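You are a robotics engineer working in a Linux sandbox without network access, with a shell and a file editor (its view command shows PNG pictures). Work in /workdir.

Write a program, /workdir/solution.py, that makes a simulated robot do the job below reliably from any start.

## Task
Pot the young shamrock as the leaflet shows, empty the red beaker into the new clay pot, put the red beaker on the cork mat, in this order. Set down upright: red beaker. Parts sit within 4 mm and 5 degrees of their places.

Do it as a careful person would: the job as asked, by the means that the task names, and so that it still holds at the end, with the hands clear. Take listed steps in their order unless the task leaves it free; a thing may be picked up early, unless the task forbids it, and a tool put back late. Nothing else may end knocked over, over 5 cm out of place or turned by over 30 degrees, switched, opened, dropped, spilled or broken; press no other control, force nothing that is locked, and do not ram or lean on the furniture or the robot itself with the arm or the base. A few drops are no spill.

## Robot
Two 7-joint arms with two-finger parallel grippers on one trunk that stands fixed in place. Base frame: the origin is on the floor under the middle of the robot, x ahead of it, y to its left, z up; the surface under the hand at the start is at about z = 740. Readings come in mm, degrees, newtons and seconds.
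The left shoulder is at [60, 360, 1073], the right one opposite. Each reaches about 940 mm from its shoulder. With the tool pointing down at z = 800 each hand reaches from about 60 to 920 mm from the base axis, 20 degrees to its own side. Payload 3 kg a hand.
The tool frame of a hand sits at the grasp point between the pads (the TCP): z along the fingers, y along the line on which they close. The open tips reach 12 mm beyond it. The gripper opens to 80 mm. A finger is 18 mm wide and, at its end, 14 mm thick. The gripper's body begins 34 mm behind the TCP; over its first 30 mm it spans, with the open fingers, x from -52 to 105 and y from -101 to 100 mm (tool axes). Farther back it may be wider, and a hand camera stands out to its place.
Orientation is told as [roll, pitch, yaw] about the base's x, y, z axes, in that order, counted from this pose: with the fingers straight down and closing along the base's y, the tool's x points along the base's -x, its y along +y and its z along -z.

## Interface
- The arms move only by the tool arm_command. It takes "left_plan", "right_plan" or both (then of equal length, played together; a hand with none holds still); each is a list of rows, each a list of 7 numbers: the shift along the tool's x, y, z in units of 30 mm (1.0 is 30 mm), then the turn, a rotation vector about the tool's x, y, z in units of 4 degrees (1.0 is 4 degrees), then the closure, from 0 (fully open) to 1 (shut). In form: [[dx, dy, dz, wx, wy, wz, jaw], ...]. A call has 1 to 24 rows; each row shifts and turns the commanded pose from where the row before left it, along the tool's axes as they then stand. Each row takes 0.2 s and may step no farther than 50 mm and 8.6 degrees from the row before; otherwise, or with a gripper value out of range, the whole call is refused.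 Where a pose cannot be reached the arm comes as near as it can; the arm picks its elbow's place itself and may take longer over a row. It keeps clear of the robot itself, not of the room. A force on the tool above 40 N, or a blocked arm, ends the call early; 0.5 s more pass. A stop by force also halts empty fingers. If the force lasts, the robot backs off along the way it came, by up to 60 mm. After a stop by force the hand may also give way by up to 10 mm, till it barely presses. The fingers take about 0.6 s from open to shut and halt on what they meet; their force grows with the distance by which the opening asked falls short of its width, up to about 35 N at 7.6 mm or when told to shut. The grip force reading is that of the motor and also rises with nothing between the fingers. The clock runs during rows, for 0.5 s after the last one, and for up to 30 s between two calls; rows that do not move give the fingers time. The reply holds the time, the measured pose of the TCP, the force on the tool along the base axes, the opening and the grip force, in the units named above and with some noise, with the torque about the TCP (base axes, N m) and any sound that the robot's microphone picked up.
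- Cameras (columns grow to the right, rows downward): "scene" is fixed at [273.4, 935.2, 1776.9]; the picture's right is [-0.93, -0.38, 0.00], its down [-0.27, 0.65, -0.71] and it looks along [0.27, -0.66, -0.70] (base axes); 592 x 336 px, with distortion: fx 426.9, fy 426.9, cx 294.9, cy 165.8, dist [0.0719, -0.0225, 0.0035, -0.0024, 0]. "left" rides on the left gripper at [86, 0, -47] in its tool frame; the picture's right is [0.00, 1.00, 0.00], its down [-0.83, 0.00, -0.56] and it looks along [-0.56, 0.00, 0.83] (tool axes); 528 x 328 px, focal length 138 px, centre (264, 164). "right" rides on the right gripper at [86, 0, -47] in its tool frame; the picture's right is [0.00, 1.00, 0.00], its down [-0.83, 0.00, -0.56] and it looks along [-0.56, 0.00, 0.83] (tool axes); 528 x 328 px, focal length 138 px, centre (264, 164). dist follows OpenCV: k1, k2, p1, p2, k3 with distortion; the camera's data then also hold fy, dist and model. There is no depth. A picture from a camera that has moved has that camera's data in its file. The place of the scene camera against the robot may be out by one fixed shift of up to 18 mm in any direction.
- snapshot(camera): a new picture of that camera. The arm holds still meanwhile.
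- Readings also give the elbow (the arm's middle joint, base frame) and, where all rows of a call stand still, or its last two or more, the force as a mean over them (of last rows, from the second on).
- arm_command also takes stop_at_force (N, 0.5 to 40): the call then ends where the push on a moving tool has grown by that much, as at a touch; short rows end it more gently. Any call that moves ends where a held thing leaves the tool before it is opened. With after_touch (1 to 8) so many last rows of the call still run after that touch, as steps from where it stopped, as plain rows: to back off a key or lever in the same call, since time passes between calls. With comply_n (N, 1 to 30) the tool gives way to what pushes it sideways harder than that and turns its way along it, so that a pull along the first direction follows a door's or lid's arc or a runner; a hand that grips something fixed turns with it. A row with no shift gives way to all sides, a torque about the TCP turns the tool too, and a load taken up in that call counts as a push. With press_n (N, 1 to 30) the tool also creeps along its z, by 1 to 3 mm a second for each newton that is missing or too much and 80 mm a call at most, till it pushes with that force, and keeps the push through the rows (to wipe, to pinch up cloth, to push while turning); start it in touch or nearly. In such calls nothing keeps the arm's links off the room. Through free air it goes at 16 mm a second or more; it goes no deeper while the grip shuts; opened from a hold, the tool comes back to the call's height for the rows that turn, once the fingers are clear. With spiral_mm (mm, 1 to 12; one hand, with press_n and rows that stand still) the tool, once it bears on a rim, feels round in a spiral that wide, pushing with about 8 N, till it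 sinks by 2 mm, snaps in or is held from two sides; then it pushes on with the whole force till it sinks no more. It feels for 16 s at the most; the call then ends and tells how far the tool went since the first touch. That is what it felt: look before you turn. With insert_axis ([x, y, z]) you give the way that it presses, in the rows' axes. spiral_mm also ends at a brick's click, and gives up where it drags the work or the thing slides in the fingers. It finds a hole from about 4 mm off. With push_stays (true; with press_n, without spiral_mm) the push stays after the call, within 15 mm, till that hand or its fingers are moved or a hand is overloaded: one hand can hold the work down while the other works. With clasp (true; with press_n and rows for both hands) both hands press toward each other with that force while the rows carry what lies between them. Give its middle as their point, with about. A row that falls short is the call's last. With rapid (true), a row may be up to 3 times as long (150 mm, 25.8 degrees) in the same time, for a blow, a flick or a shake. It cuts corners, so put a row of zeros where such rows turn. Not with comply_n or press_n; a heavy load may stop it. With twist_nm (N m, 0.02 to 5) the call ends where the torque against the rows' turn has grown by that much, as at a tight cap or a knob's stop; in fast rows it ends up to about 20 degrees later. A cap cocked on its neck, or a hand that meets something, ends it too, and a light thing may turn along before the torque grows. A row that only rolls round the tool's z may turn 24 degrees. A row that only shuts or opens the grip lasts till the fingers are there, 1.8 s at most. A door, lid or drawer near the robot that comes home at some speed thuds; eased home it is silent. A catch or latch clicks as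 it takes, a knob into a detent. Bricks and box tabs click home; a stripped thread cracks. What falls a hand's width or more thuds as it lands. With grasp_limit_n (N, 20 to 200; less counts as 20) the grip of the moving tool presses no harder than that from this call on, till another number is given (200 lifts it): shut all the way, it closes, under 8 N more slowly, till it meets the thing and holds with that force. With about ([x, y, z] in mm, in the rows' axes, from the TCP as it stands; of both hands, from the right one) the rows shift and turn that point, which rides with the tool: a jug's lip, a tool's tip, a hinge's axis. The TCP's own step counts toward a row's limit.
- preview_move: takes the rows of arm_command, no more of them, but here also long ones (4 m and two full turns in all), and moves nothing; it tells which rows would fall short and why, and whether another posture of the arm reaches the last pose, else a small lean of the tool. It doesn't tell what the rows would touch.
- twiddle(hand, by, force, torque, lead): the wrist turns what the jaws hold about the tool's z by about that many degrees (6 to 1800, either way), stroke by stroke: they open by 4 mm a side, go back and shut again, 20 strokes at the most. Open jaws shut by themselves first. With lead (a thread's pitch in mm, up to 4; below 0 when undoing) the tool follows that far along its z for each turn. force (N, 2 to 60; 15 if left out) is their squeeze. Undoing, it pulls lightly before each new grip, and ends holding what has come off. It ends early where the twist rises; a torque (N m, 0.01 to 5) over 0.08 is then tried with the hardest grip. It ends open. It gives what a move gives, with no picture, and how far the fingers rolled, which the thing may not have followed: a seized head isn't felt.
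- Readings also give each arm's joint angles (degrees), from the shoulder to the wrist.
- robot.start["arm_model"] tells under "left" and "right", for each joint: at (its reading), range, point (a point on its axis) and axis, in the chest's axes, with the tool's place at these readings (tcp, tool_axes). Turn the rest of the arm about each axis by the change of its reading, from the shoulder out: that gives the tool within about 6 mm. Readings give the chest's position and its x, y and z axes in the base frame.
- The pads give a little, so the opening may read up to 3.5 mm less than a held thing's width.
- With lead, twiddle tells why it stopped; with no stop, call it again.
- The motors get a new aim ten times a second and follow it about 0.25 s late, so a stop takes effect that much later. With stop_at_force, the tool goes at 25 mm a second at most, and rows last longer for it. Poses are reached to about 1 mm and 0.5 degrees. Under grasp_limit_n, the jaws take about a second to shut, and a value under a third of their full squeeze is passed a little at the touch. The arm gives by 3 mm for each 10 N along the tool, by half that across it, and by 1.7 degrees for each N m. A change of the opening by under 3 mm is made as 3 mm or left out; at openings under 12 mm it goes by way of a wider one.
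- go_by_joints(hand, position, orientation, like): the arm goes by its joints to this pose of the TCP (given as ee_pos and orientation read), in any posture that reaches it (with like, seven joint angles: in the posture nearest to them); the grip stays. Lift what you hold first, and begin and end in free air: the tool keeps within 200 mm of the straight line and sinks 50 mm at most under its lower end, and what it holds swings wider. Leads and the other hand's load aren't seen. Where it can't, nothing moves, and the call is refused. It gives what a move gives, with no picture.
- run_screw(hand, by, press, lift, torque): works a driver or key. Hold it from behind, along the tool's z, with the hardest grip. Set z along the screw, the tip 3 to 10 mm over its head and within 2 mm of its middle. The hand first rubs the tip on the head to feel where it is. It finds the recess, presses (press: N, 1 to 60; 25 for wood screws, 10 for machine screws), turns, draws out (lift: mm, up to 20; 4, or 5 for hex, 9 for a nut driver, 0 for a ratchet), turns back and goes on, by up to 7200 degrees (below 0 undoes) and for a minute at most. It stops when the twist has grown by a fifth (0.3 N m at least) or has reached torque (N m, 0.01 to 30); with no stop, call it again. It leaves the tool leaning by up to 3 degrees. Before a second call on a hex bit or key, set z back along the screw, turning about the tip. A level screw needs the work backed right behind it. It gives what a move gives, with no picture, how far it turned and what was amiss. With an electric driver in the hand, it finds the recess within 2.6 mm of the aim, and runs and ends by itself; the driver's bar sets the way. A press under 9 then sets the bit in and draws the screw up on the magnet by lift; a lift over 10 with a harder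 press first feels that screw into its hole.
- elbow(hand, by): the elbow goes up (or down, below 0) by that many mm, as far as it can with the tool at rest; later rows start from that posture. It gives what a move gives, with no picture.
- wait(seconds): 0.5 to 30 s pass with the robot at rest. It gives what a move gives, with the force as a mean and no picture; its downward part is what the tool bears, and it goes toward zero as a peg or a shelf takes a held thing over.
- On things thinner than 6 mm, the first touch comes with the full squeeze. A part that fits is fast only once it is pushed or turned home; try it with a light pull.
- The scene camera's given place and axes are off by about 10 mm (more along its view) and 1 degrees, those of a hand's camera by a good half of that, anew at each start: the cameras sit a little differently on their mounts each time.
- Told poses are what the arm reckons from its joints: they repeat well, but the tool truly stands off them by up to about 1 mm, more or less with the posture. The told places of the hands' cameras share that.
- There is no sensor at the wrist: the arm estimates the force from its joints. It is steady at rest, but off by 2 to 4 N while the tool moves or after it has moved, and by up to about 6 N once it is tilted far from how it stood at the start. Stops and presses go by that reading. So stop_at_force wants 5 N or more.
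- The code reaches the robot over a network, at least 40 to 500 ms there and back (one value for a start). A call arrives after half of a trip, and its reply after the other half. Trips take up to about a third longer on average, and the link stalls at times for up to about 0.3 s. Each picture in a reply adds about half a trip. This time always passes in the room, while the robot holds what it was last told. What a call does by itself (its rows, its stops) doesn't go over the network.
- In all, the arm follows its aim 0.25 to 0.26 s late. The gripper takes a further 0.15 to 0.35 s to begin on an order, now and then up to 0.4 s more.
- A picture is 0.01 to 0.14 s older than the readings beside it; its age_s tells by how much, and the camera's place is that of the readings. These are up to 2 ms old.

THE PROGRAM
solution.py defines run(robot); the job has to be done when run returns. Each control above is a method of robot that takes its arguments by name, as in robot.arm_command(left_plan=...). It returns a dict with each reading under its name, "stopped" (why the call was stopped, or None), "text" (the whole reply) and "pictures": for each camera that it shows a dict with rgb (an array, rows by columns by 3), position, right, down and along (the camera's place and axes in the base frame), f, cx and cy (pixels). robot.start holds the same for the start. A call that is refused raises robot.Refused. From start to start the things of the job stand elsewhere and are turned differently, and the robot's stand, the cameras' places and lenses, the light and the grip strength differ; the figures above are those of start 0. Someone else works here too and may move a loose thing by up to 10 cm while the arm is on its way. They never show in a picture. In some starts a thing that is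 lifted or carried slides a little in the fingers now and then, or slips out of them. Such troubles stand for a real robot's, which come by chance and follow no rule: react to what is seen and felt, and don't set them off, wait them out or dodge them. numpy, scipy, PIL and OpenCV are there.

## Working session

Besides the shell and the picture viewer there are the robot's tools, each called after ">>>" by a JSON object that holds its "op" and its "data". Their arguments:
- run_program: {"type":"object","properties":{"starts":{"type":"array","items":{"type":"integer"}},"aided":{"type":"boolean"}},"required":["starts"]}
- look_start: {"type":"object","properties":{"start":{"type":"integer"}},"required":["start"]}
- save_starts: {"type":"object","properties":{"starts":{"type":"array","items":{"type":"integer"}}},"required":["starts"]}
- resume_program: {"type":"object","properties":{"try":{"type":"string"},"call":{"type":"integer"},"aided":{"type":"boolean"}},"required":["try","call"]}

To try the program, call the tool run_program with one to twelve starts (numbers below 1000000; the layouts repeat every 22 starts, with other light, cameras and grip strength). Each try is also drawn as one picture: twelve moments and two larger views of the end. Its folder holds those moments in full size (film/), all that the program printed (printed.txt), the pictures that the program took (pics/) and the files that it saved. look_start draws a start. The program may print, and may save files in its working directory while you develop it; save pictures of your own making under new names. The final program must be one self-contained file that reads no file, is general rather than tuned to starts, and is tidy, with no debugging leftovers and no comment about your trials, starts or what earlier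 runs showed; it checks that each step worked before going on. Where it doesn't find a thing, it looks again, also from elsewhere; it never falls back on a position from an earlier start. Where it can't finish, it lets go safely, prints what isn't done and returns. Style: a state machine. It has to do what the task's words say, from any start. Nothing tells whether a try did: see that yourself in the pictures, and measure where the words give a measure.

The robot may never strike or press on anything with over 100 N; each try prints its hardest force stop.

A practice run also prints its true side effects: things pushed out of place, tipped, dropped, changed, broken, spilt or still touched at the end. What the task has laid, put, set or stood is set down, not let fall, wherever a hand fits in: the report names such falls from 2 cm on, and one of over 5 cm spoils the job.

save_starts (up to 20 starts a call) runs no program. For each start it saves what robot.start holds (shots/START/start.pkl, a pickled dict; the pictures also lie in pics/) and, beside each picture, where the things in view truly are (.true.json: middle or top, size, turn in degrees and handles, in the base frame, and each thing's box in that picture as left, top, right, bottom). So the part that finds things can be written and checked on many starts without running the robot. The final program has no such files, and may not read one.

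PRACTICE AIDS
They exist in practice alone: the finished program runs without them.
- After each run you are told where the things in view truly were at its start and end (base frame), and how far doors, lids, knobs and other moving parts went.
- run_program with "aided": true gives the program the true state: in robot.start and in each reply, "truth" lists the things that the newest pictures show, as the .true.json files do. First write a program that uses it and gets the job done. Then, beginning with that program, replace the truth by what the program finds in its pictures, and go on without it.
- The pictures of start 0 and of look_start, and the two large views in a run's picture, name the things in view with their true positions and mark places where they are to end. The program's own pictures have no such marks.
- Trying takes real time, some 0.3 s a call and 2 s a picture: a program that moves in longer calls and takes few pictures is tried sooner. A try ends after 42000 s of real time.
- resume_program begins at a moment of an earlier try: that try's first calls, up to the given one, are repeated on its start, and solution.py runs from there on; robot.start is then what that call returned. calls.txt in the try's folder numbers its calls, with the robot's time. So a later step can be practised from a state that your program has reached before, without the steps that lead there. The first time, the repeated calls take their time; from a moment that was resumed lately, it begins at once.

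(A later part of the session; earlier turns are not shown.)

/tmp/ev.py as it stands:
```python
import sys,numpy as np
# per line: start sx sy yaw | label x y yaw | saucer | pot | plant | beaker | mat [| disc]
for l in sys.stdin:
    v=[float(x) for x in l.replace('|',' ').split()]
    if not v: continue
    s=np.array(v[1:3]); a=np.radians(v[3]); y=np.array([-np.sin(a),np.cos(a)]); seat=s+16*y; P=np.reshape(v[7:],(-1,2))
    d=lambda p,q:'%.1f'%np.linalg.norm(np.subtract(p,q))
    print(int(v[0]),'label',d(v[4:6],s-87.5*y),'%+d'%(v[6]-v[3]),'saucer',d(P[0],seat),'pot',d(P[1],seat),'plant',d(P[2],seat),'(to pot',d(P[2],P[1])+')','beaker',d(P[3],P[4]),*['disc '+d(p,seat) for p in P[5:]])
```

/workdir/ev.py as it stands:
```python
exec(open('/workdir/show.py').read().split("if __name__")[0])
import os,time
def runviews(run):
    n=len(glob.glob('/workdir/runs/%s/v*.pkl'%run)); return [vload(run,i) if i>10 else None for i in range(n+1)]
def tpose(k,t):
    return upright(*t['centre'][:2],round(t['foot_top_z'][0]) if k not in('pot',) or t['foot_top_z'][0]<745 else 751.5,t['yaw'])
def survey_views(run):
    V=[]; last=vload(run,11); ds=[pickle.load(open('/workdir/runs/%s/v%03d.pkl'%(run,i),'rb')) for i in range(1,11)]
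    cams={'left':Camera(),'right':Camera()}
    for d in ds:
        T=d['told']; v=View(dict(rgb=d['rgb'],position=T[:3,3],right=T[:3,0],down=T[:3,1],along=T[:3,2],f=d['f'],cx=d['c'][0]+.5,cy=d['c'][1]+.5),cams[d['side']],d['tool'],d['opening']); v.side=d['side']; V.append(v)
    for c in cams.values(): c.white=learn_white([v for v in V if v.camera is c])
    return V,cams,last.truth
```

```bash
cd /workdir; python3 /tmp/ev.py <<'E'
1016 677 42 -63 599 2 -63 690 49 691 49 690 49 591 -289 591 -289
1017 801 -90 -103 716 -70 -103 815 -92 818 -94 816 -93 655 -368 653 -369
1018 776 -127 -177 772 -40 -177 776 -144 776 -143 778 -144 607 -421 608 -420
1019 764 32 -84 677 23 -84 779 33 780 32 780 33 588 -214 588 -212
1020 644 -73 -92 556 -70 -92 659 -74 660 -74 661 -74 731 -481 732 -480
1021 608 9 -2 605 -78 -2 608 23 609 24 606 26 610 -377 611 -377 605 25
1022 811 -81 -161 784 2 -162 818 -96 817 -95 817 -97 615 -222 616 -222
1023 789 -79 -80 703 -94 -81 805 -75 806 -75 804 -75 640 -370 638 -369
1025 805 -172 -81 719 -185 -81 823 -170 822 -169 821 -168 710 -528 710 -528 822 -168
1026 767 -49 -84 679 -58 -84 782 -49 782 -48 783 -47 643 -392 642 -393
1027 786 -96 -109 703 -67 -109 800 -101 800 -101 802 -102 651 -375 651 -374 800 -102
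E
cp -r src tmp/bak135; tail -32 runs/135_start1024/calls.txt | tr '\n' ';'; ls runs/135_start1024 runs/135_start1024/pics | tail -20
```

```text
1016 label 0.3 +0 saucer 1.3 pot 0.4 plant 1.3 (to pot 1.0) beaker 0.0
1017 label 0.4 +0 saucer 2.3 pot 1.5 plant 0.8 (to pot 2.2) beaker 2.2
1018 label 0.7 +0 saucer 1.3 pot 0.8 plant 1.5 (to pot 2.2) beaker 1.4
1019 label 0.1 +0 saucer 1.1 pot 1.7 plant 0.7 (to pot 1.0) beaker 2.0
1020 label 0.6 +0 saucer 1.1 pot 0.4 plant 1.1 (to pot 1.0) beaker 1.4
1021 label 0.4 +0 saucer 2.1 pot 1.1 plant 2.8 (to pot 3.6) beaker 1.0 disc 3.6
1022 label 1.5 -1 saucer 1.8 pot 1.4 plant 1.2 (to pot 2.0) beaker 1.0
1023 label 0.3 -1 saucer 1.2 pot 1.7 plant 1.4 (to pot 2.0) beaker 2.2
1025 label 0.8 +0 saucer 2.3 pot 1.3 plant 1.5 (to pot 1.4) beaker 0.0 disc 1.9
1026 label 1.0 +0 saucer 1.9 pot 1.1 plant 0.3 (to pot 1.4) beaker 1.4
1027 label 0.6 +0 saucer 1.1 pot 1.1 plant 1.2 (to pot 2.2) beaker 1.0 disc 1.4
237 452.8 s snapshot;238 454.6 s arm_command;239 454.7 s snapshot;240 455.9 s arm_command;241 457.7 s arm_command;242 459.4 s arm_command;243 459.6 s snapshot;244 471.1 s arm_command;245 471.3 s snapshot;246 479.4 s arm_command;247 484.5 s arm_command;248 488.2 s arm_command;249 488.4 s snapshot;250 493.9 s arm_command;251 494.1 s snapshot;252 499.7 s arm_command;253 499.9 s snapshot;254 505.5 s arm_command;255 507.1 s wait;256 511.6 s arm_command;257 516.1 s arm_command;258 516.3 s snapshot;259 522.0 s arm_command;260 525.7 s arm_command;261 527.0 s arm_command;262 528.2 s arm_command;263 529.3 s arm_command;264 530.4 s arm_command;265 531.7 s arm_command;266 533.8 s arm_command;267 536.9 s arm_command;268 539.8 s go_by_joints;269_right.json
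269_right.png
271_right.json
271_right.png
273_right.json
273_right.png
275_right.json
275_right.png
279_right.json
279_right.png
282_right.json
282_right.png
286_right.json
286_right.png
288_right.json
288_right.png
291_right.json
291_right.png
296_right.json
296_right.png
```

View /workdir/runs/135_start1024/film.png

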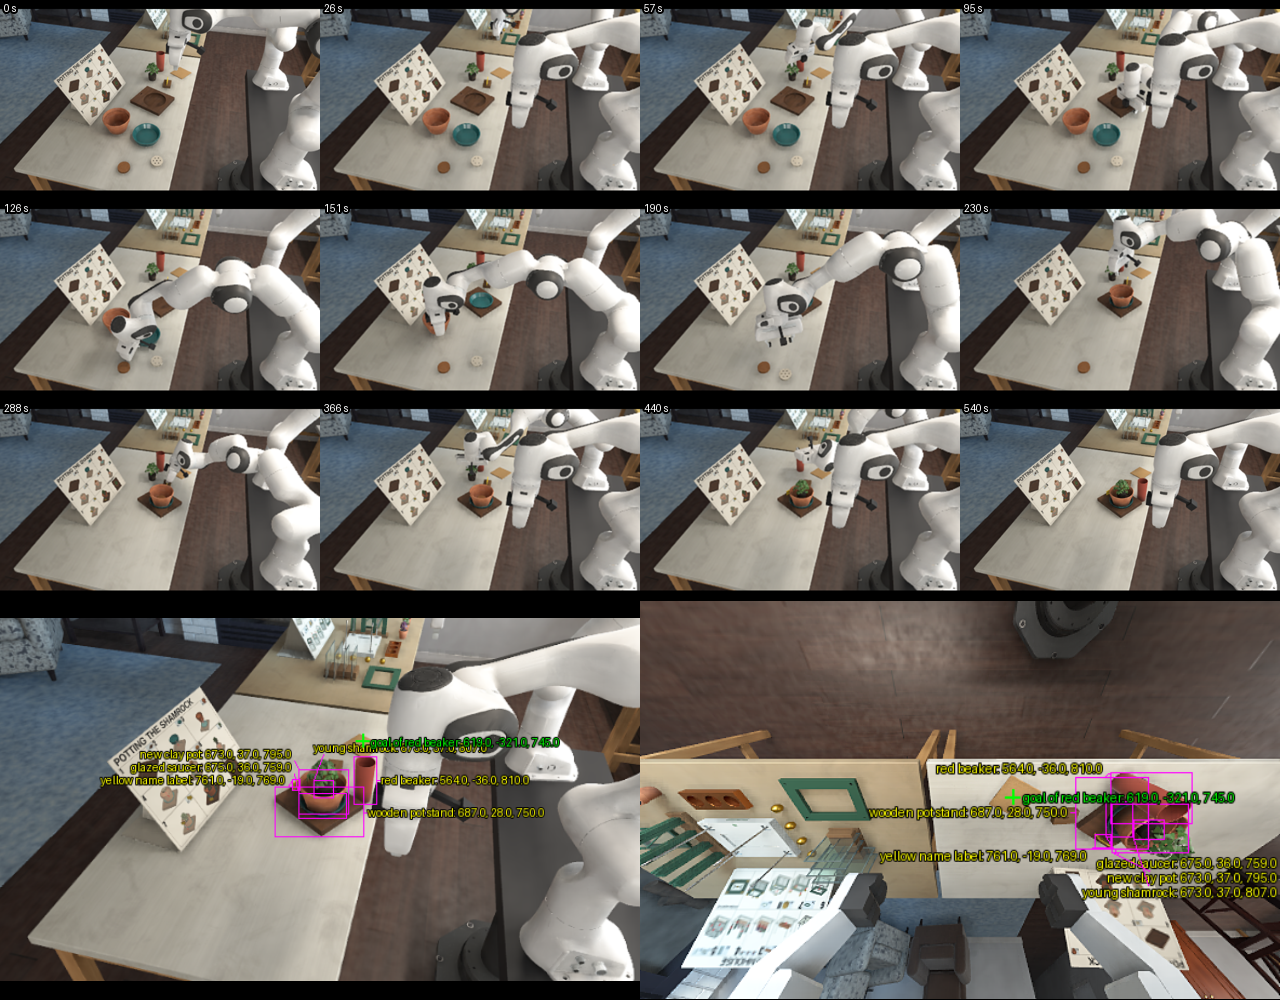

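```bash
cd /workdir && ls && ls runs 2>/dev/null | tail -15; cat src/50_job.py
```

```text
__pycache__
build.sh
bundle.py
carve.py
carve2.py
debug_tail.py
ed.py
ev.py
kin.py
lg.py
lg.sh
lib0.py
measure.py
mkresume.py
pics
runs
search.py
shots
show.py
showlog.py
showlog2.py
sm.sh
solution.py
src
start0
tmp
tools.py
xl.sh
xp.sh
xr.sh
134_start382
134_start404
134_start426
135_start1016
135_start1017
135_start1018
135_start1019
135_start1020
135_start1021
135_start1022
135_start1023
135_start1024
135_start1025
135_start1026
135_start1027
# --------------------------------------------------------------------------------------------------------- job

STEPS = ("saucer", "pot", "drainage disc", "coir disc", "shamrock", "label", "soil", "soil", "beaker")

# What each part is aimed at while it is carried. The beaker hides its goals, so it goes by the last look at them.
BEARERS = {"saucer": ["stand"], "pot": ["stand", "saucer"], "drainage disc": ["stand", "pot"],
           "coir disc": ["stand", "pot"], "shamrock": ["stand", "pot"], "label": ["stand"], "soil": [], "beaker": []}

# How far a thing may sit from its place, how near those are brought that can be corrected, and in how many tries.
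TOLERANCE, NEARLY, PATIENCE = 4.0, 20.0, 6
AIMS = {"saucer": 2.0, "pot": 2.2, "drainage disc": 2.5, "coir disc": 2.2, "shamrock": 2.0, "label": 2.5}

# How far off its place a disc leaves no room for a nudge between itself and the wall, and may still lie in the pot.
CRAMPED, POTTED = 8.0, 50.0

# The soil is poured from the robot's side, and shoves the upper parts in the pot away from it.
SHOVE = np.array([0.8, 0.0, 0.0])

# Where the left camera surveys the table from, with the hand's azimuth and lean; the right one mirrors it.
SURVEY = (((570, 330, 1080), 0, -8), ((700, 400, 1050), -80, -15), ((600, 60, 1080), -15, -15),
          ((720, -10, 1040), 75, -10), ((550, 200, 1010), -25, 12))
CLOSE_UPS = ((-50, 110, 180), (0, 0, 200), (-50, -110, 180))
PARKED = (430.0, 480.0, 1120.0)
LANDMARKS = ("saucer", "pot", "beaker", "stand", "mat")
TALL = ("saucer", "pot", "shamrock", "label", "beaker")

# The tool's axes that an empty hand may choose from.
STANCES = [leaning(azimuth, lean) for azimuth in range(0, 360, 20) for lean in (-28, -14, 0, 14)]

# Where the label's stem feels for its slot, along and across it.
DABS = ((0, 0), (0, 1.8), (0, -1.8), (0, 3.6), (0, -3.6), (2.5, 0), (-2.5, 0))

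# The force that counts as a touch, and the darkness of soil.
TOUCH, SOIL = 7.0, 0.967


class Stuck(Exception):
    """The job cannot go on."""


class Job:
    """The state machine. Each state is a method that returns the next state."""

    def __init__(self, robot):
        self.robot, self.readings = robot, dict(robot.start)
        self.arms = [Arm(robot, side, self.readings) for side in ("left", "right")]
        self.cameras = {arm: Camera() for arm in self.arms}
        self.world, self.ground, self.doubted = World(), None, set()
        self.todo, self.flaws = list(STEPS), []
        self.tries, self.alarms, self.stumbles, self.pours = Counter(), Counter(), 0, []
        self.arm = self.name = self.transfer = self.asides = self.held = self.delivery = None

    def run(self):
        state = self.survey
        try:
            while state:
                state = state()
        except (Stuck, self.robot.Refused) as reason:
            print("Stopped:", reason)
            self.give_up()
        for arm in self.arms:
            self.park(arm)
        for line in self.flaws + [step + ": not done" for step in dict.fromkeys(self.todo)]:
            print(line)

    # States

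    def survey(self):
        """Look over the table with both hands, calibrate their cameras and find every thing."""
        views = self.sweep()
        for camera in self.cameras.values():
            camera.white = learn_white([view for view in views if view.camera is camera])
        for name in LANDMARKS:
            self.world[name] = search(name, views, self.world, margin=12)[0]
        fit(views, self.world, dict.fromkeys(LANDMARKS, RESTING), (8, 6, 4, 3, 2, 1.5), tuple(self.cameras.values()))
        missing = [name for name in [*SEARCHES, "drainage disc"] if name != "block" and not self.find(name, views)]
        for name in missing:
            self.world.pop(name, None)
        for name in missing:
            if name != "leaflet" and not self.seek(name):
                raise Stuck("cannot find the " + name)
        turns = [self.world["stand"] @ upright(yaw=yaw) for yaw in (0, 180)]
        self.world["stand"] = max(turns, key=lambda pose: darkness(views, self.world, apply(pose, SLOT[None])))
        self.ground = cv2.convexHull(np.vstack([apply(pose, SHAPES[name].skin)[:, :2]
                                                for name, pose in self.world.items()]).astype(np.float32))
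        if not self.examine("shamrock"):
            self.doubted.add("shamrock")
        return self.locate

    def locate(self):
        """Find again whatever is not where it was thought to be; what bears other things comes first."""
        while self.doubted:
            name = min(self.doubted, key=list(SHAPES).index)
            potted = name in DISCS and name in self.stack()
            if not (potted and self.examine(name, "stand") or self.seek(name)):
                raise Stuck("cannot find the " + name)
            self.doubted.remove(name)
        return self.judge

    def judge(self):
        """A step is done when its thing has been seen in its place; one that is nearly there is tried again."""
        step, miss = self.todo[0], self.miss()
        final = miss < NEARLY and self.tries[step] >= PATIENCE
        if miss < (TOLERANCE if final else AIMS.get(step, TOLERANCE)):
            self.todo.pop(0)
        elif final:
            self.flaws.append("%s: %.0f mm off its place" % (self.todo.pop(0), miss))
        return self.choose if self.todo else self.review

    def choose(self):
        """Plan the next transfer: the next step itself, or one that makes room for it."""
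        step = self.todo[0]
        self.tries[step] += 1
        if self.tries[step] > 2 * PATIENCE:
            raise Stuck("too many tries at the " + step)
        if step == "saucer" and self.miss() < NEARLY:
            return self.press
        name, goals = self.task()
        self.transfer = self.plan(name, goals) or self.miss() > TOLERANCE and self.plan(name, goals, daring=True)
        if not self.transfer:
            if self.miss() > NEARLY:
                raise Stuck("no way to handle the " + step)
            self.tries[step] = PATIENCE
            return self.judge
        self.arm, self.name = self.transfer.arm, self.transfer.name
        self.asides = None if self.transfer.goals is goals else self.transfer.goals
        self.world[self.name] = self.transfer.start
        return self.approach

    def approach(self):
        """Bring the open jaws round the thing by stages, looking at each whether it is still there."""
        arm, name, grip = self.arm, self.name, self.transfer.grip
        before, opening = backed(grip, STANDOFF), HANDLING[name].gap
        rise = max(0.0, SHAPES[name].height + 12 - apply(before, gripper_points(opening))[:, 2].min())
        stages = densified([shifted(before, UP * rise), before, grip][int(rise < 5):], step=30)
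        if not self.travel(arm, self.world[name] @ stages[0], self.transfer.joints, opening):
            return self.recover
        for stage in [*stages[1:], grip]:
            view = self.look(arm)
            self.watch(view)
            if (self.doubted or not self.confirm(name, view, faint=stage is grip)
                    or not arm.follow([self.world[name] @ stage], step=10, stop_at_force=TOUCH)):
                return self.recover
        return self.grasp

    def grasp(self):
        """Close the jaws and lift; their opening and the camera tell whether the thing is held."""
        arm, handling = self.arm, HANDLING[self.name]
        arm.set_jaws(0, grasp_limit_n=handling.squeeze)
        if not handling.widths[0] < arm.opening < handling.widths[1]:
            return self.recover
        self.held, self.stumbles = inverse(arm.pose) @ self.world[self.name], 0
        if arm.follow([shifted(arm.pose, UP * 24)], step=8) and self.weigh_up(self.look(arm)):
            return self.carry
        return self.recover

    def carry(self):
        """Take the thing to just above its goal, and correct that by sight until both agree."""
        arm, name = self.arm, self.name
        bearers = BEARERS[self.todo[0]] if self.asides is None else ["block"] * (name == "label")
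        for looks in range(6):
            if self.todo[0] == "soil" and self.asides is None and self.slid():
                return self.divert
            start = arm.pose @ self.held
            goals = self.task()[1] if self.asides is None else self.asides
            self.delivery = plan_delivery(arm, name, start, goals, self.world)
            if not self.delivery:
                return self.divert
            if not arm.follow(self.delivery.path @ inverse(self.held), step=25, turn=5):
                return self.recover
            end = self.delivery.path[-1]
            distance, angle = apart(start, shifted(end, UP * (start - end)[2, 3]))
            if looks == 5 or looks and distance < 2.5 and angle < 2:
                uses = {"label": self.nudge, "pot": self.dump, "beaker": self.pour}
                return self.set_down if goals.shape[1] == 1 else uses[name]
            view = self.look(arm)
            if not self.weigh_up(view):
                return self.recover
            if not all(self.confirm(bearer, view) for bearer in bearers):
                if not self.seek(bearers[0]):
                    self.doubted.add(bearers[0])
                    return self.divert
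                if "block" in bearers or name == "saucer" and not self.workable():
                    return self.divert

    def divert(self):
        """Head for a free spot: the thing has served its turn, or this grip will not do for its goal."""
        self.stumbles += 1
        if self.stumbles > 6:
            raise Stuck("nowhere to put the " + self.name)
        self.asides = self.free_places()
        return self.carry

    def press(self):
        """Jiggle the saucer home with the fingertips. One that is wedged aslant looks shifted toward its high side."""
        saucer = self.world["saucer"] = upright(*place_of(self.world["saucer"])[:2], self.seat()[2, 3])
        above = place_of(saucer) + 34 * heading(bearing(place_of(saucer - self.seat()))) + UP * 22
        if self.go_to(np.array([backed(frame(above, axes), 12) for axes in STANCES]), opening=4):
            self.arm.follow([shifted(self.arm.pose, UP * -24)], step=1.5, stop_at_force=TOUCH)
            self.arm.follow([shifted(self.arm.pose, UP * -8)], step=0.6, shake=4.0)
            self.arm.follow([shifted(self.arm.pose, UP * STANDOFF)], step=10)
        self.name, self.asides = "saucer", None
        self.tries["saucer"] += PATIENCE // 2
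        return self.check

    def nudge(self):
        """Lower the label's stem behind a disc, push, and draw back the same way."""
        arm = self.arm
        above, behind, home = np.array([self.delivery.path[-1], *self.delivery.goal]) @ inverse(self.held)
        if arm.follow([behind], step=5, stop_at_force=TOUCH):
            arm.follow([home], step=1)
            arm.follow([behind], step=2)
        self.doubted.add(self.todo[0])
        return self.divert if arm.follow([above], step=10) else self.recover

    def dump(self):
        """Shake the discs out of the pot onto the table, and start afresh from the pot."""
        tools = self.delivery.goal @ inverse(self.held)
        dumped = (self.arm.follow(tools[:-2], step=15, turn=4) and self.arm.follow(tools[-2:], linger=10, shake=4.0)
                  and self.arm.follow(shifted(tools[::-1], UP * 60), step=15, turn=4))
        for disc in DISCS[:DISCS.index(self.todo[0]) + 1]:
            self.world[disc] = upright(*place_of(self.delivery.goal[0])[:2], TABLE)
            self.doubted.add(disc)
        self.todo, self.asides = list(STEPS[STEPS.index("pot"):]), None
        self.tries = Counter(dump=self.tries["dump"] + 1)
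        return self.carry if dumped else self.recover

    def pour(self):
        """Tip the beaker slowly, shaking it, with its lip between the leaves and the rim, and right it again."""
        def move(poses, **options):
            return self.arm.follow(poses @ inverse(self.held), **options)

        goal, first = self.delivery.goal, len(LEAD_IN)
        legs = goal[first + 1:HALF + 1 if self.todo[1] == "soil" else None].reshape(-1, LEG, 4, 4)
        poured = (move(goal[:first], step=15, turn=4) and move(goal[first:first + 1], step=5, turn=1.5)
                  and all(self.weigh_up(self.look(self.arm)) and move(leg, linger=3.6, shake=4.5) for leg in legs))
        if poured:
            self.robot.wait(seconds=1.0)
            self.todo.pop(0)
            self.pours.append(goal)
        reached = np.argmin([apart(self.arm.pose @ self.held, pose)[1] for pose in goal])
        # The way back needs only one pass along the rim. An empty beaker takes it higher up, clear of the heap.
        swept = STAGES[reached::-1, 3] < 1
        back = goal[reached::-1][~swept | np.logical_and.accumulate(swept)]
        rise = 0 if self.todo[0] == "soil" else 40
        if move(shifted(back, UP * rise), step=10, turn=3.5) and self.weigh_up(self.look(self.arm)) and poured:
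            return self.carry
        return self.recover

    def set_down(self):
        """Lower the thing until it rests, let go and draw back."""
        arm, name, goal = self.arm, self.name, self.delivery.goal[0]
        level = (self.seat() if self.asides is None else self.asides[0, 0])[2, 3]
        overshoot = 1.5 * (goal[2, 3] < level + 1 and name != "shamrock")
        tool = goal @ inverse(self.held)
        aim = self.feel_for_slot(tool) if name == "label" else tool
        if aim is not None:
            arm.follow([shifted(aim, UP * -overshoot)], step=5, stop_at_force=TOUCH)
        if not self.holding():
            return self.recover
        if (arm.pose - tool)[2, 3] > 4 and self.stumbles < 6:
            self.stumbles += 1
            arm.follow([shifted(arm.pose, UP * 20)], step=10)
            return self.carry
        self.world[name] = upright(*place_of(goal)[:2], level, yaw_of(goal))
        self.release()
        return self.check

    def check(self):
        """Measure where the thing has come to rest. The floor of the beaker shows red if the soil is out."""
        bearers = [] if self.asides is not None else ["mat" if self.name == "beaker" else "stand"]
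        views = self.examine(self.name, *bearers)
        if not views:
            self.doubted.add(self.name)
        elif self.todo == ["beaker"] and darkness(views, self.world, apply(self.world["beaker"], ring(12, 6))) > SOIL:
            if len(self.pours) < 3:
                self.todo.insert(0, "soil")
            else:
< truncated lines 326-352 >
...r disc", "shamrock")))
        below = seat if step in ("saucer", "label") else self.world[STEPS[STEPS.index(step) - 1]]
        return shifted(seat, place_of(below - seat) * (1, 1, 0) / 3)

    def stack(self):
        """The stand and the parts that it bears, from the bottom up."""
        return ["stand"] + [part for part, seat in SEATS.items()
                            if part in self.world and apart(self.world[part], self.world["stand"] @ seat)[0] < NEARLY]

    def workable(self):
        return workable(self.arms, self.world, self.world["stand"])

    def miss(self):
        """How far the thing of the present step is from its place."""
        step = self.todo[0]
        return np.inf if step == "soil" else np.linalg.norm(place_of(self.world[step] - self.seat()))

    def task(self):
        """The thing to take in hand for the present step, and its goals."""
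        step = self.todo[0]
        if step == "soil":
            return "beaker", pourings(self.world, *self.pours[-1:])
        if step in DISCS and self.miss() < NEARLY:
            return "label", nudgings(step, self.world[step], self.seat())
        return step, seatings(step, self.seat())

    def plan(self, name, goals, daring=False):
        """A transfer toward the goals. An awkward stand is moved first, and a disc that defies nudges is dumped."""
        step, arms, world, ground = self.todo[0], self.arms, self.world, self.ground
        for arm in arms:
            arm.daring = daring
        awkward = step == "saucer" and self.tries[step] < PATIENCE and not self.workable()
        astray = step in DISCS and TOLERANCE < self.miss() < POTTED and self.tries["dump"] < 3
        stubborn = astray and (self.miss() > CRAMPED or self.tries[step] >= PATIENCE)
        loose = [thing for thing in reversed(self.todo) if thing not in ("soil", "label")]
        return (awkward and plan_stand(arms, world, ground)
                or stubborn and plan_dump(arms, world, ground)
                or plan_step(arms, name, goals, world, ground, loose)
                or astray and not stubborn and plan_dump(arms, world, ground))

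    def free_places(self):
        """The goals of putting the held thing aside; the label stands only in its block."""
        if self.name == "label":
            return placings("label", shifted(self.world["block"], UP * LABEL_RISE))
        world = self.world.moved(self.name, self.arm.pose @ self.held)
        return np.concatenate([spins(frame(spot))[:, None]
                               for spot in spread_spots([self.arm], self.name, world, self.ground, False)])

    # Looking

    def look(self, arm):
        picture = self.robot.snapshot(camera=arm.side)["pictures"][arm.side]
        load = World({self.name: arm.pose @ self.held} if self.held is not None and arm is self.arm else {})
        return View(picture, self.cameras[arm], arm.pose, arm.opening, load)

    def sweep(self):
        """Pictures of the whole table."""
        views = []
        for arm in self.arms:
            for eye, azimuth, lean in SURVEY:
                axes = leaning(azimuth * arm.outward, lean)
                tool = frame(np.multiply(eye, (1, arm.outward, 1)) - axes @ LENS, axes)
                self.travel(arm, tool, arm.chain.solve(tool[None])[0][0])
                views.append(self.look(arm))
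        return views

    def look_from(self, eye, target):
        """A picture from a given place, as a list that is empty if no hand gets there."""
        tools = [frame(eye - axes @ LENS, axes) for axes in STANCES if (axes @ GAZE) @ unit(target - eye) > 0.925]
        return [self.look(self.arm)] if self.go_to(np.array(tools)) else []

    def find(self, name, views, region=TABLE_REGION, base=TABLE):
        """Search the views for a thing that stands at some height. True if it is found."""
        if name == "drainage disc":
            result = fit_holes(views, region, frame(UP * base))
            found = result.support > 0.65
        else:
            pose, score = search(name, views, self.world, LEAFLET_REGION if name == "leaflet" else region, base)
            pose = shifted(pose, UP * LABEL_RISE * (name == "label" and base == TABLE))
            result = fit(views, self.world.moved(name, pose), {name: RESTING})[name]
            found = score > 0.3 and (result.support > SURE or name in ("shamrock", "leaflet"))
        if found:
            self.note(name, result.pose)
        return found

    def note(self, name, pose):
        """Enter a thing's new pose, and take along what it bears or belongs to."""
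        if name in ("stand", "block") and name in self.world:
            pose = pose @ upright(yaw=180 * (abs(wrapped(yaw_of(pose) - yaw_of(self.world[name]))) > 90))
        if name in ROUND and name in self.world:
            pose = pose @ upright(yaw=yaw_of(self.world[name]) - yaw_of(pose))
        if name in self.world and "stand" in self.world and name in (stack := self.stack()):
            change = pose @ inverse(self.world[name])
            self.world.update({part: change @ self.world[part] for part in stack[stack.index(name):]})
        if name == "label" and (name not in self.world or apart(self.world[name], self.world["block"])[0] < 10):
            self.world["block"] = shifted(pose, UP * -LABEL_RISE)
        self.world[name] = pose

    def confirm(self, name, view, faint=False):
        """False if a view shows that a thing is not where it is thought to be; else its pose is refined."""
        result = measure(name, view, self.world.without(*view.load))
        if result.count < FEW or name == "shamrock" and result.pose[2, 3] > TABLE + 20:
            return True
        near = np.linalg.norm(place_of(result.pose - self.world[name])) < 7
        if near and result.support > (0.7 if name == "stand" else SURE):
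            # Seen at a slant, holes tell too little of their distance to go by.
            self.note(name, self.world[name] if name == "drainage disc" else result.pose)
            return True
        return near and faint and result.support > GONE or not self.alarm(name)

    def alarm(self, name):
        """Whether to heed a view that misses a thing: one found again and again in one step is just hard to see."""
        self.alarms[len(self.todo), name] += 1
        return self.alarms[len(self.todo), name] <= 2

    def watch(self, view):
        """Doubt the tall things on the table that a view shows to be gone."""
        for name in set(TALL) - set(self.stack()) - {self.name}:
            if np.linalg.norm(place_of(self.world[name]) - view.eye) < 400:
                result = fit_leaves(view, self.world) if name == "shamrock" else measure(name, view, self.world)
                if result.count >= FEW and result.support < GONE and self.alarm(name):
                    self.doubted.add(name)

    def examine(self, name, *bearers):
        """Measure a thing, and those that bear it, from close above; the list of views is empty if it is not there."""
        foot = place_of(self.world[name])
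        eye = foot + UP * (FOLIAGE_EYE if name == "shamrock" else SHAPES[name].height + 190)
        for view in self.look_from(eye - 130 * self.world[name][:3, 1] * (name == "label"), foot):
            self.watch(view)
            self.doubted.update(bearer for bearer in bearers if not self.confirm(bearer, view))
            result = (fit_foliage(view, self.world[name]) if name == "shamrock"
                      else measure(name, view, self.world, RESTING))
            if result.support > SURE:
                self.note(name, result.pose)
                return [view]
        return []

    def seek(self, name):
        """Look for a thing round its last place, then all over the table. True if it is found."""
        def found(views, region, base=TABLE):
            if name in ROUND:
                return self.inspect(name, views, region)
            return self.find(name, views, region, base) and (name != "shamrock" or self.examine(name))

        if name in self.world:
            views, last = [], self.world[name]
            for side in (1, -1):
                views += self.look_round(place_of(last), side)
                familiar = views and name != "shamrock" and (name not in ROUND or name in self.stack())
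                result = familiar and measure(name, views[-1], self.world)
                if result and result.count >= FEW and result.support > 0.75:
                    # A glance past a load is too coarse for small corrections.
                    if self.held is None or np.linalg.norm(place_of(result.pose - last)) > 5:
                        self.note(name, result.pose)
                    return True
            if views and (last[2, 3] > TABLE + 3 and found(views, surroundings(last, 140), last[2, 3])
                          or found(views, surroundings(last, 240))):
                return True
        return self.held is None and found(self.sweep(), TABLE_REGION)

    def inspect(self, name, views, region):
        """Look closely, from three sides, at the likeliest place of a round thing. True if it is there."""
        place = place_of(fit_holes(views, region, frame(UP * TABLE)).pose if name == "drainage disc"
                         else search(name, views, World(), region)[0])
        views = [view for eye in CLOSE_UPS for view in self.look_from(place + eye + UP * SHAPES[name].height, place)]
        result = views and fit_fallen(name, views, self.world.without(name, *self.doubted), place)
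        if result and result.support > 0.65:
            self.note(name, result.pose)
        return result and result.support > 0.65

    def look_round(self, target, side):
        """A picture of a place from one side, as a list that is empty if no hand gets there."""
        if self.held is None:
            return self.look_from(target + (-130, 70 * side, 320), target)
        arm = self.arm
        delivery = plan_peek(arm, self.name, arm.pose @ self.held, target, side, self.world)
        return [self.look(arm)] if delivery and arm.follow(delivery.path @ inverse(self.held)) else []

    def weigh_up(self, view):
        """Measure how the thing sits in the hand. False if it is not there."""
        name, handling = self.name, HANDLING[self.name]
        if not self.holding():
            return False
        # The shamrock hangs loosely, and stands up on its foot again when it is let go.
        pivot = view.load[name] if name == "shamrock" else view.tool
        result = fit_brim(view) if name == "beaker" else measure(name, view, view.load, handling.play, pivot)
        # The label may be seen at so flat an angle that only a clear slide tells more than the grip does.
        if result.support > SURE and (name != "label" or apart(result.pose, view.load[name])[0] > 3):
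            standing = upright(*place_of(result.pose), yaw_of(view.load[name]))
            self.held = inverse(view.tool) @ (standing if name == "shamrock" else result.pose)
        return True

    def slid(self):
        """Whether the thing has moved far from where it was gripped."""
        return apart(self.held, inverse(self.transfer.grip))[0] > 4

    # Moving

    def go_to(self, tools, opening=80):
        """Take either empty hand to one of some poses. True if one got there."""
        for arm in sorted(self.arms, key=lambda arm: (arm is not self.arm, -arm.outward * tools[0, 1, 3])):
            choice = plan_pose(arm, tools, opening, self.world)
            if choice and self.travel(arm, *choice, opening):
                return True
        return False

    def travel(self, arm, tool, joints, opening=80):
        """Take an empty hand to a pose, straight if that is free and else from above. True if it got there."""
        for other in self.arms:
            if other is not arm:
                self.park(other)
        self.arm, arm.closure = arm, 1 - opening / 80
        way = densified([arm.pose, tool])
        posture = passable(arm, arm.joints, way, self.world)
        if (posture is None or posture_change(posture, joints) > 0.8
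                or self.world.clearance(way, gripper_points(80), 40.0).min() < 25):
            high = aloft(tool)
            arm.follow([aloft(arm.pose)])
            posture = passable(arm, joints, [tool, high], World())
            if posture is None or not arm.swing(high, posture):
                return False
            return arm.follow([shifted(tool, UP * min(90, (high - tool)[2, 3]))]) and arm.follow(
                [tool], step=8, stop_at_force=TOUCH)
        return arm.follow([tool], step=45, turn=8)

    def feel_for_slot(self, tool):
        """Dab the label's stem round its slot. The tool's goal, moved over to where the stem went in; or None."""
        arm = self.arm
        for dab in DABS:
            aim = shifted(tool, self.delivery.goal[0, :3, :2] @ dab)
            arm.follow([shifted(aim, UP * 18)], step=5)
            arm.follow([shifted(aim, UP * 8)], step=1.5, stop_at_force=TOUCH - 1)
            if not self.holding() or (arm.pose - tool)[2, 3] < 11:
                return shifted(tool, place_of(arm.pose - tool) * (1, 1, 0))
            arm.follow([shifted(arm.pose, UP * 5)], step=5)
        return None

    def park(self, arm):
        tool = frame(np.multiply(PARKED, (1, arm.outward, 1)), POINTING_DOWN)
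        if apart(arm.pose, tool)[0] > 20:
            arm.follow([aloft(arm.pose)])
            arm.swing(tool, arm.chain.solve(tool[None])[0][0])

    def release(self):
        """Open the jaws and draw back."""
        for opening in HANDLING[self.name].release if self.arm.closure == 1 else ():
            self.arm.set_jaws(opening)
        self.held = None
        self.arm.follow([backed(self.arm.pose, STANDOFF)], step=10)

    def let_go(self):
        """Lower whatever is still held until it rests or the open hand would fit no deeper, and release it."""
        arm, name = self.arm, self.name
        if self.held is not None:
            load = arm.pose @ self.held
            self.world[name] = self.world.settled(name, load)
            if self.holding():
                way = densified([arm.pose, shifted(arm.pose, UP * (self.world[name] - load)[2, 3])], step=3)
                gaps = self.world.without(name).clearance(way, gripper_points(HANDLING[name].release[-1]))
                arm.follow([way[np.append(gaps[1:] < 1, True).argmax()]], step=5, stop_at_force=TOUCH)
        self.release()

    def holding(self):
        return (self.held is not None and not self.arm.slipped
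                and self.arm.opening > HANDLING[self.name].widths[0] - 2)

    def give_up(self):
        """Put whatever is still held down on a free spot."""
        if self.holding():
            load = self.arm.pose @ self.held
            delivery = plan_delivery(self.arm, self.name, load, self.free_places(), self.world)
            if delivery:
                self.arm.follow(delivery.path @ inverse(self.held))
            self.let_go()


def run(robot):
    Job(robot).run()
```

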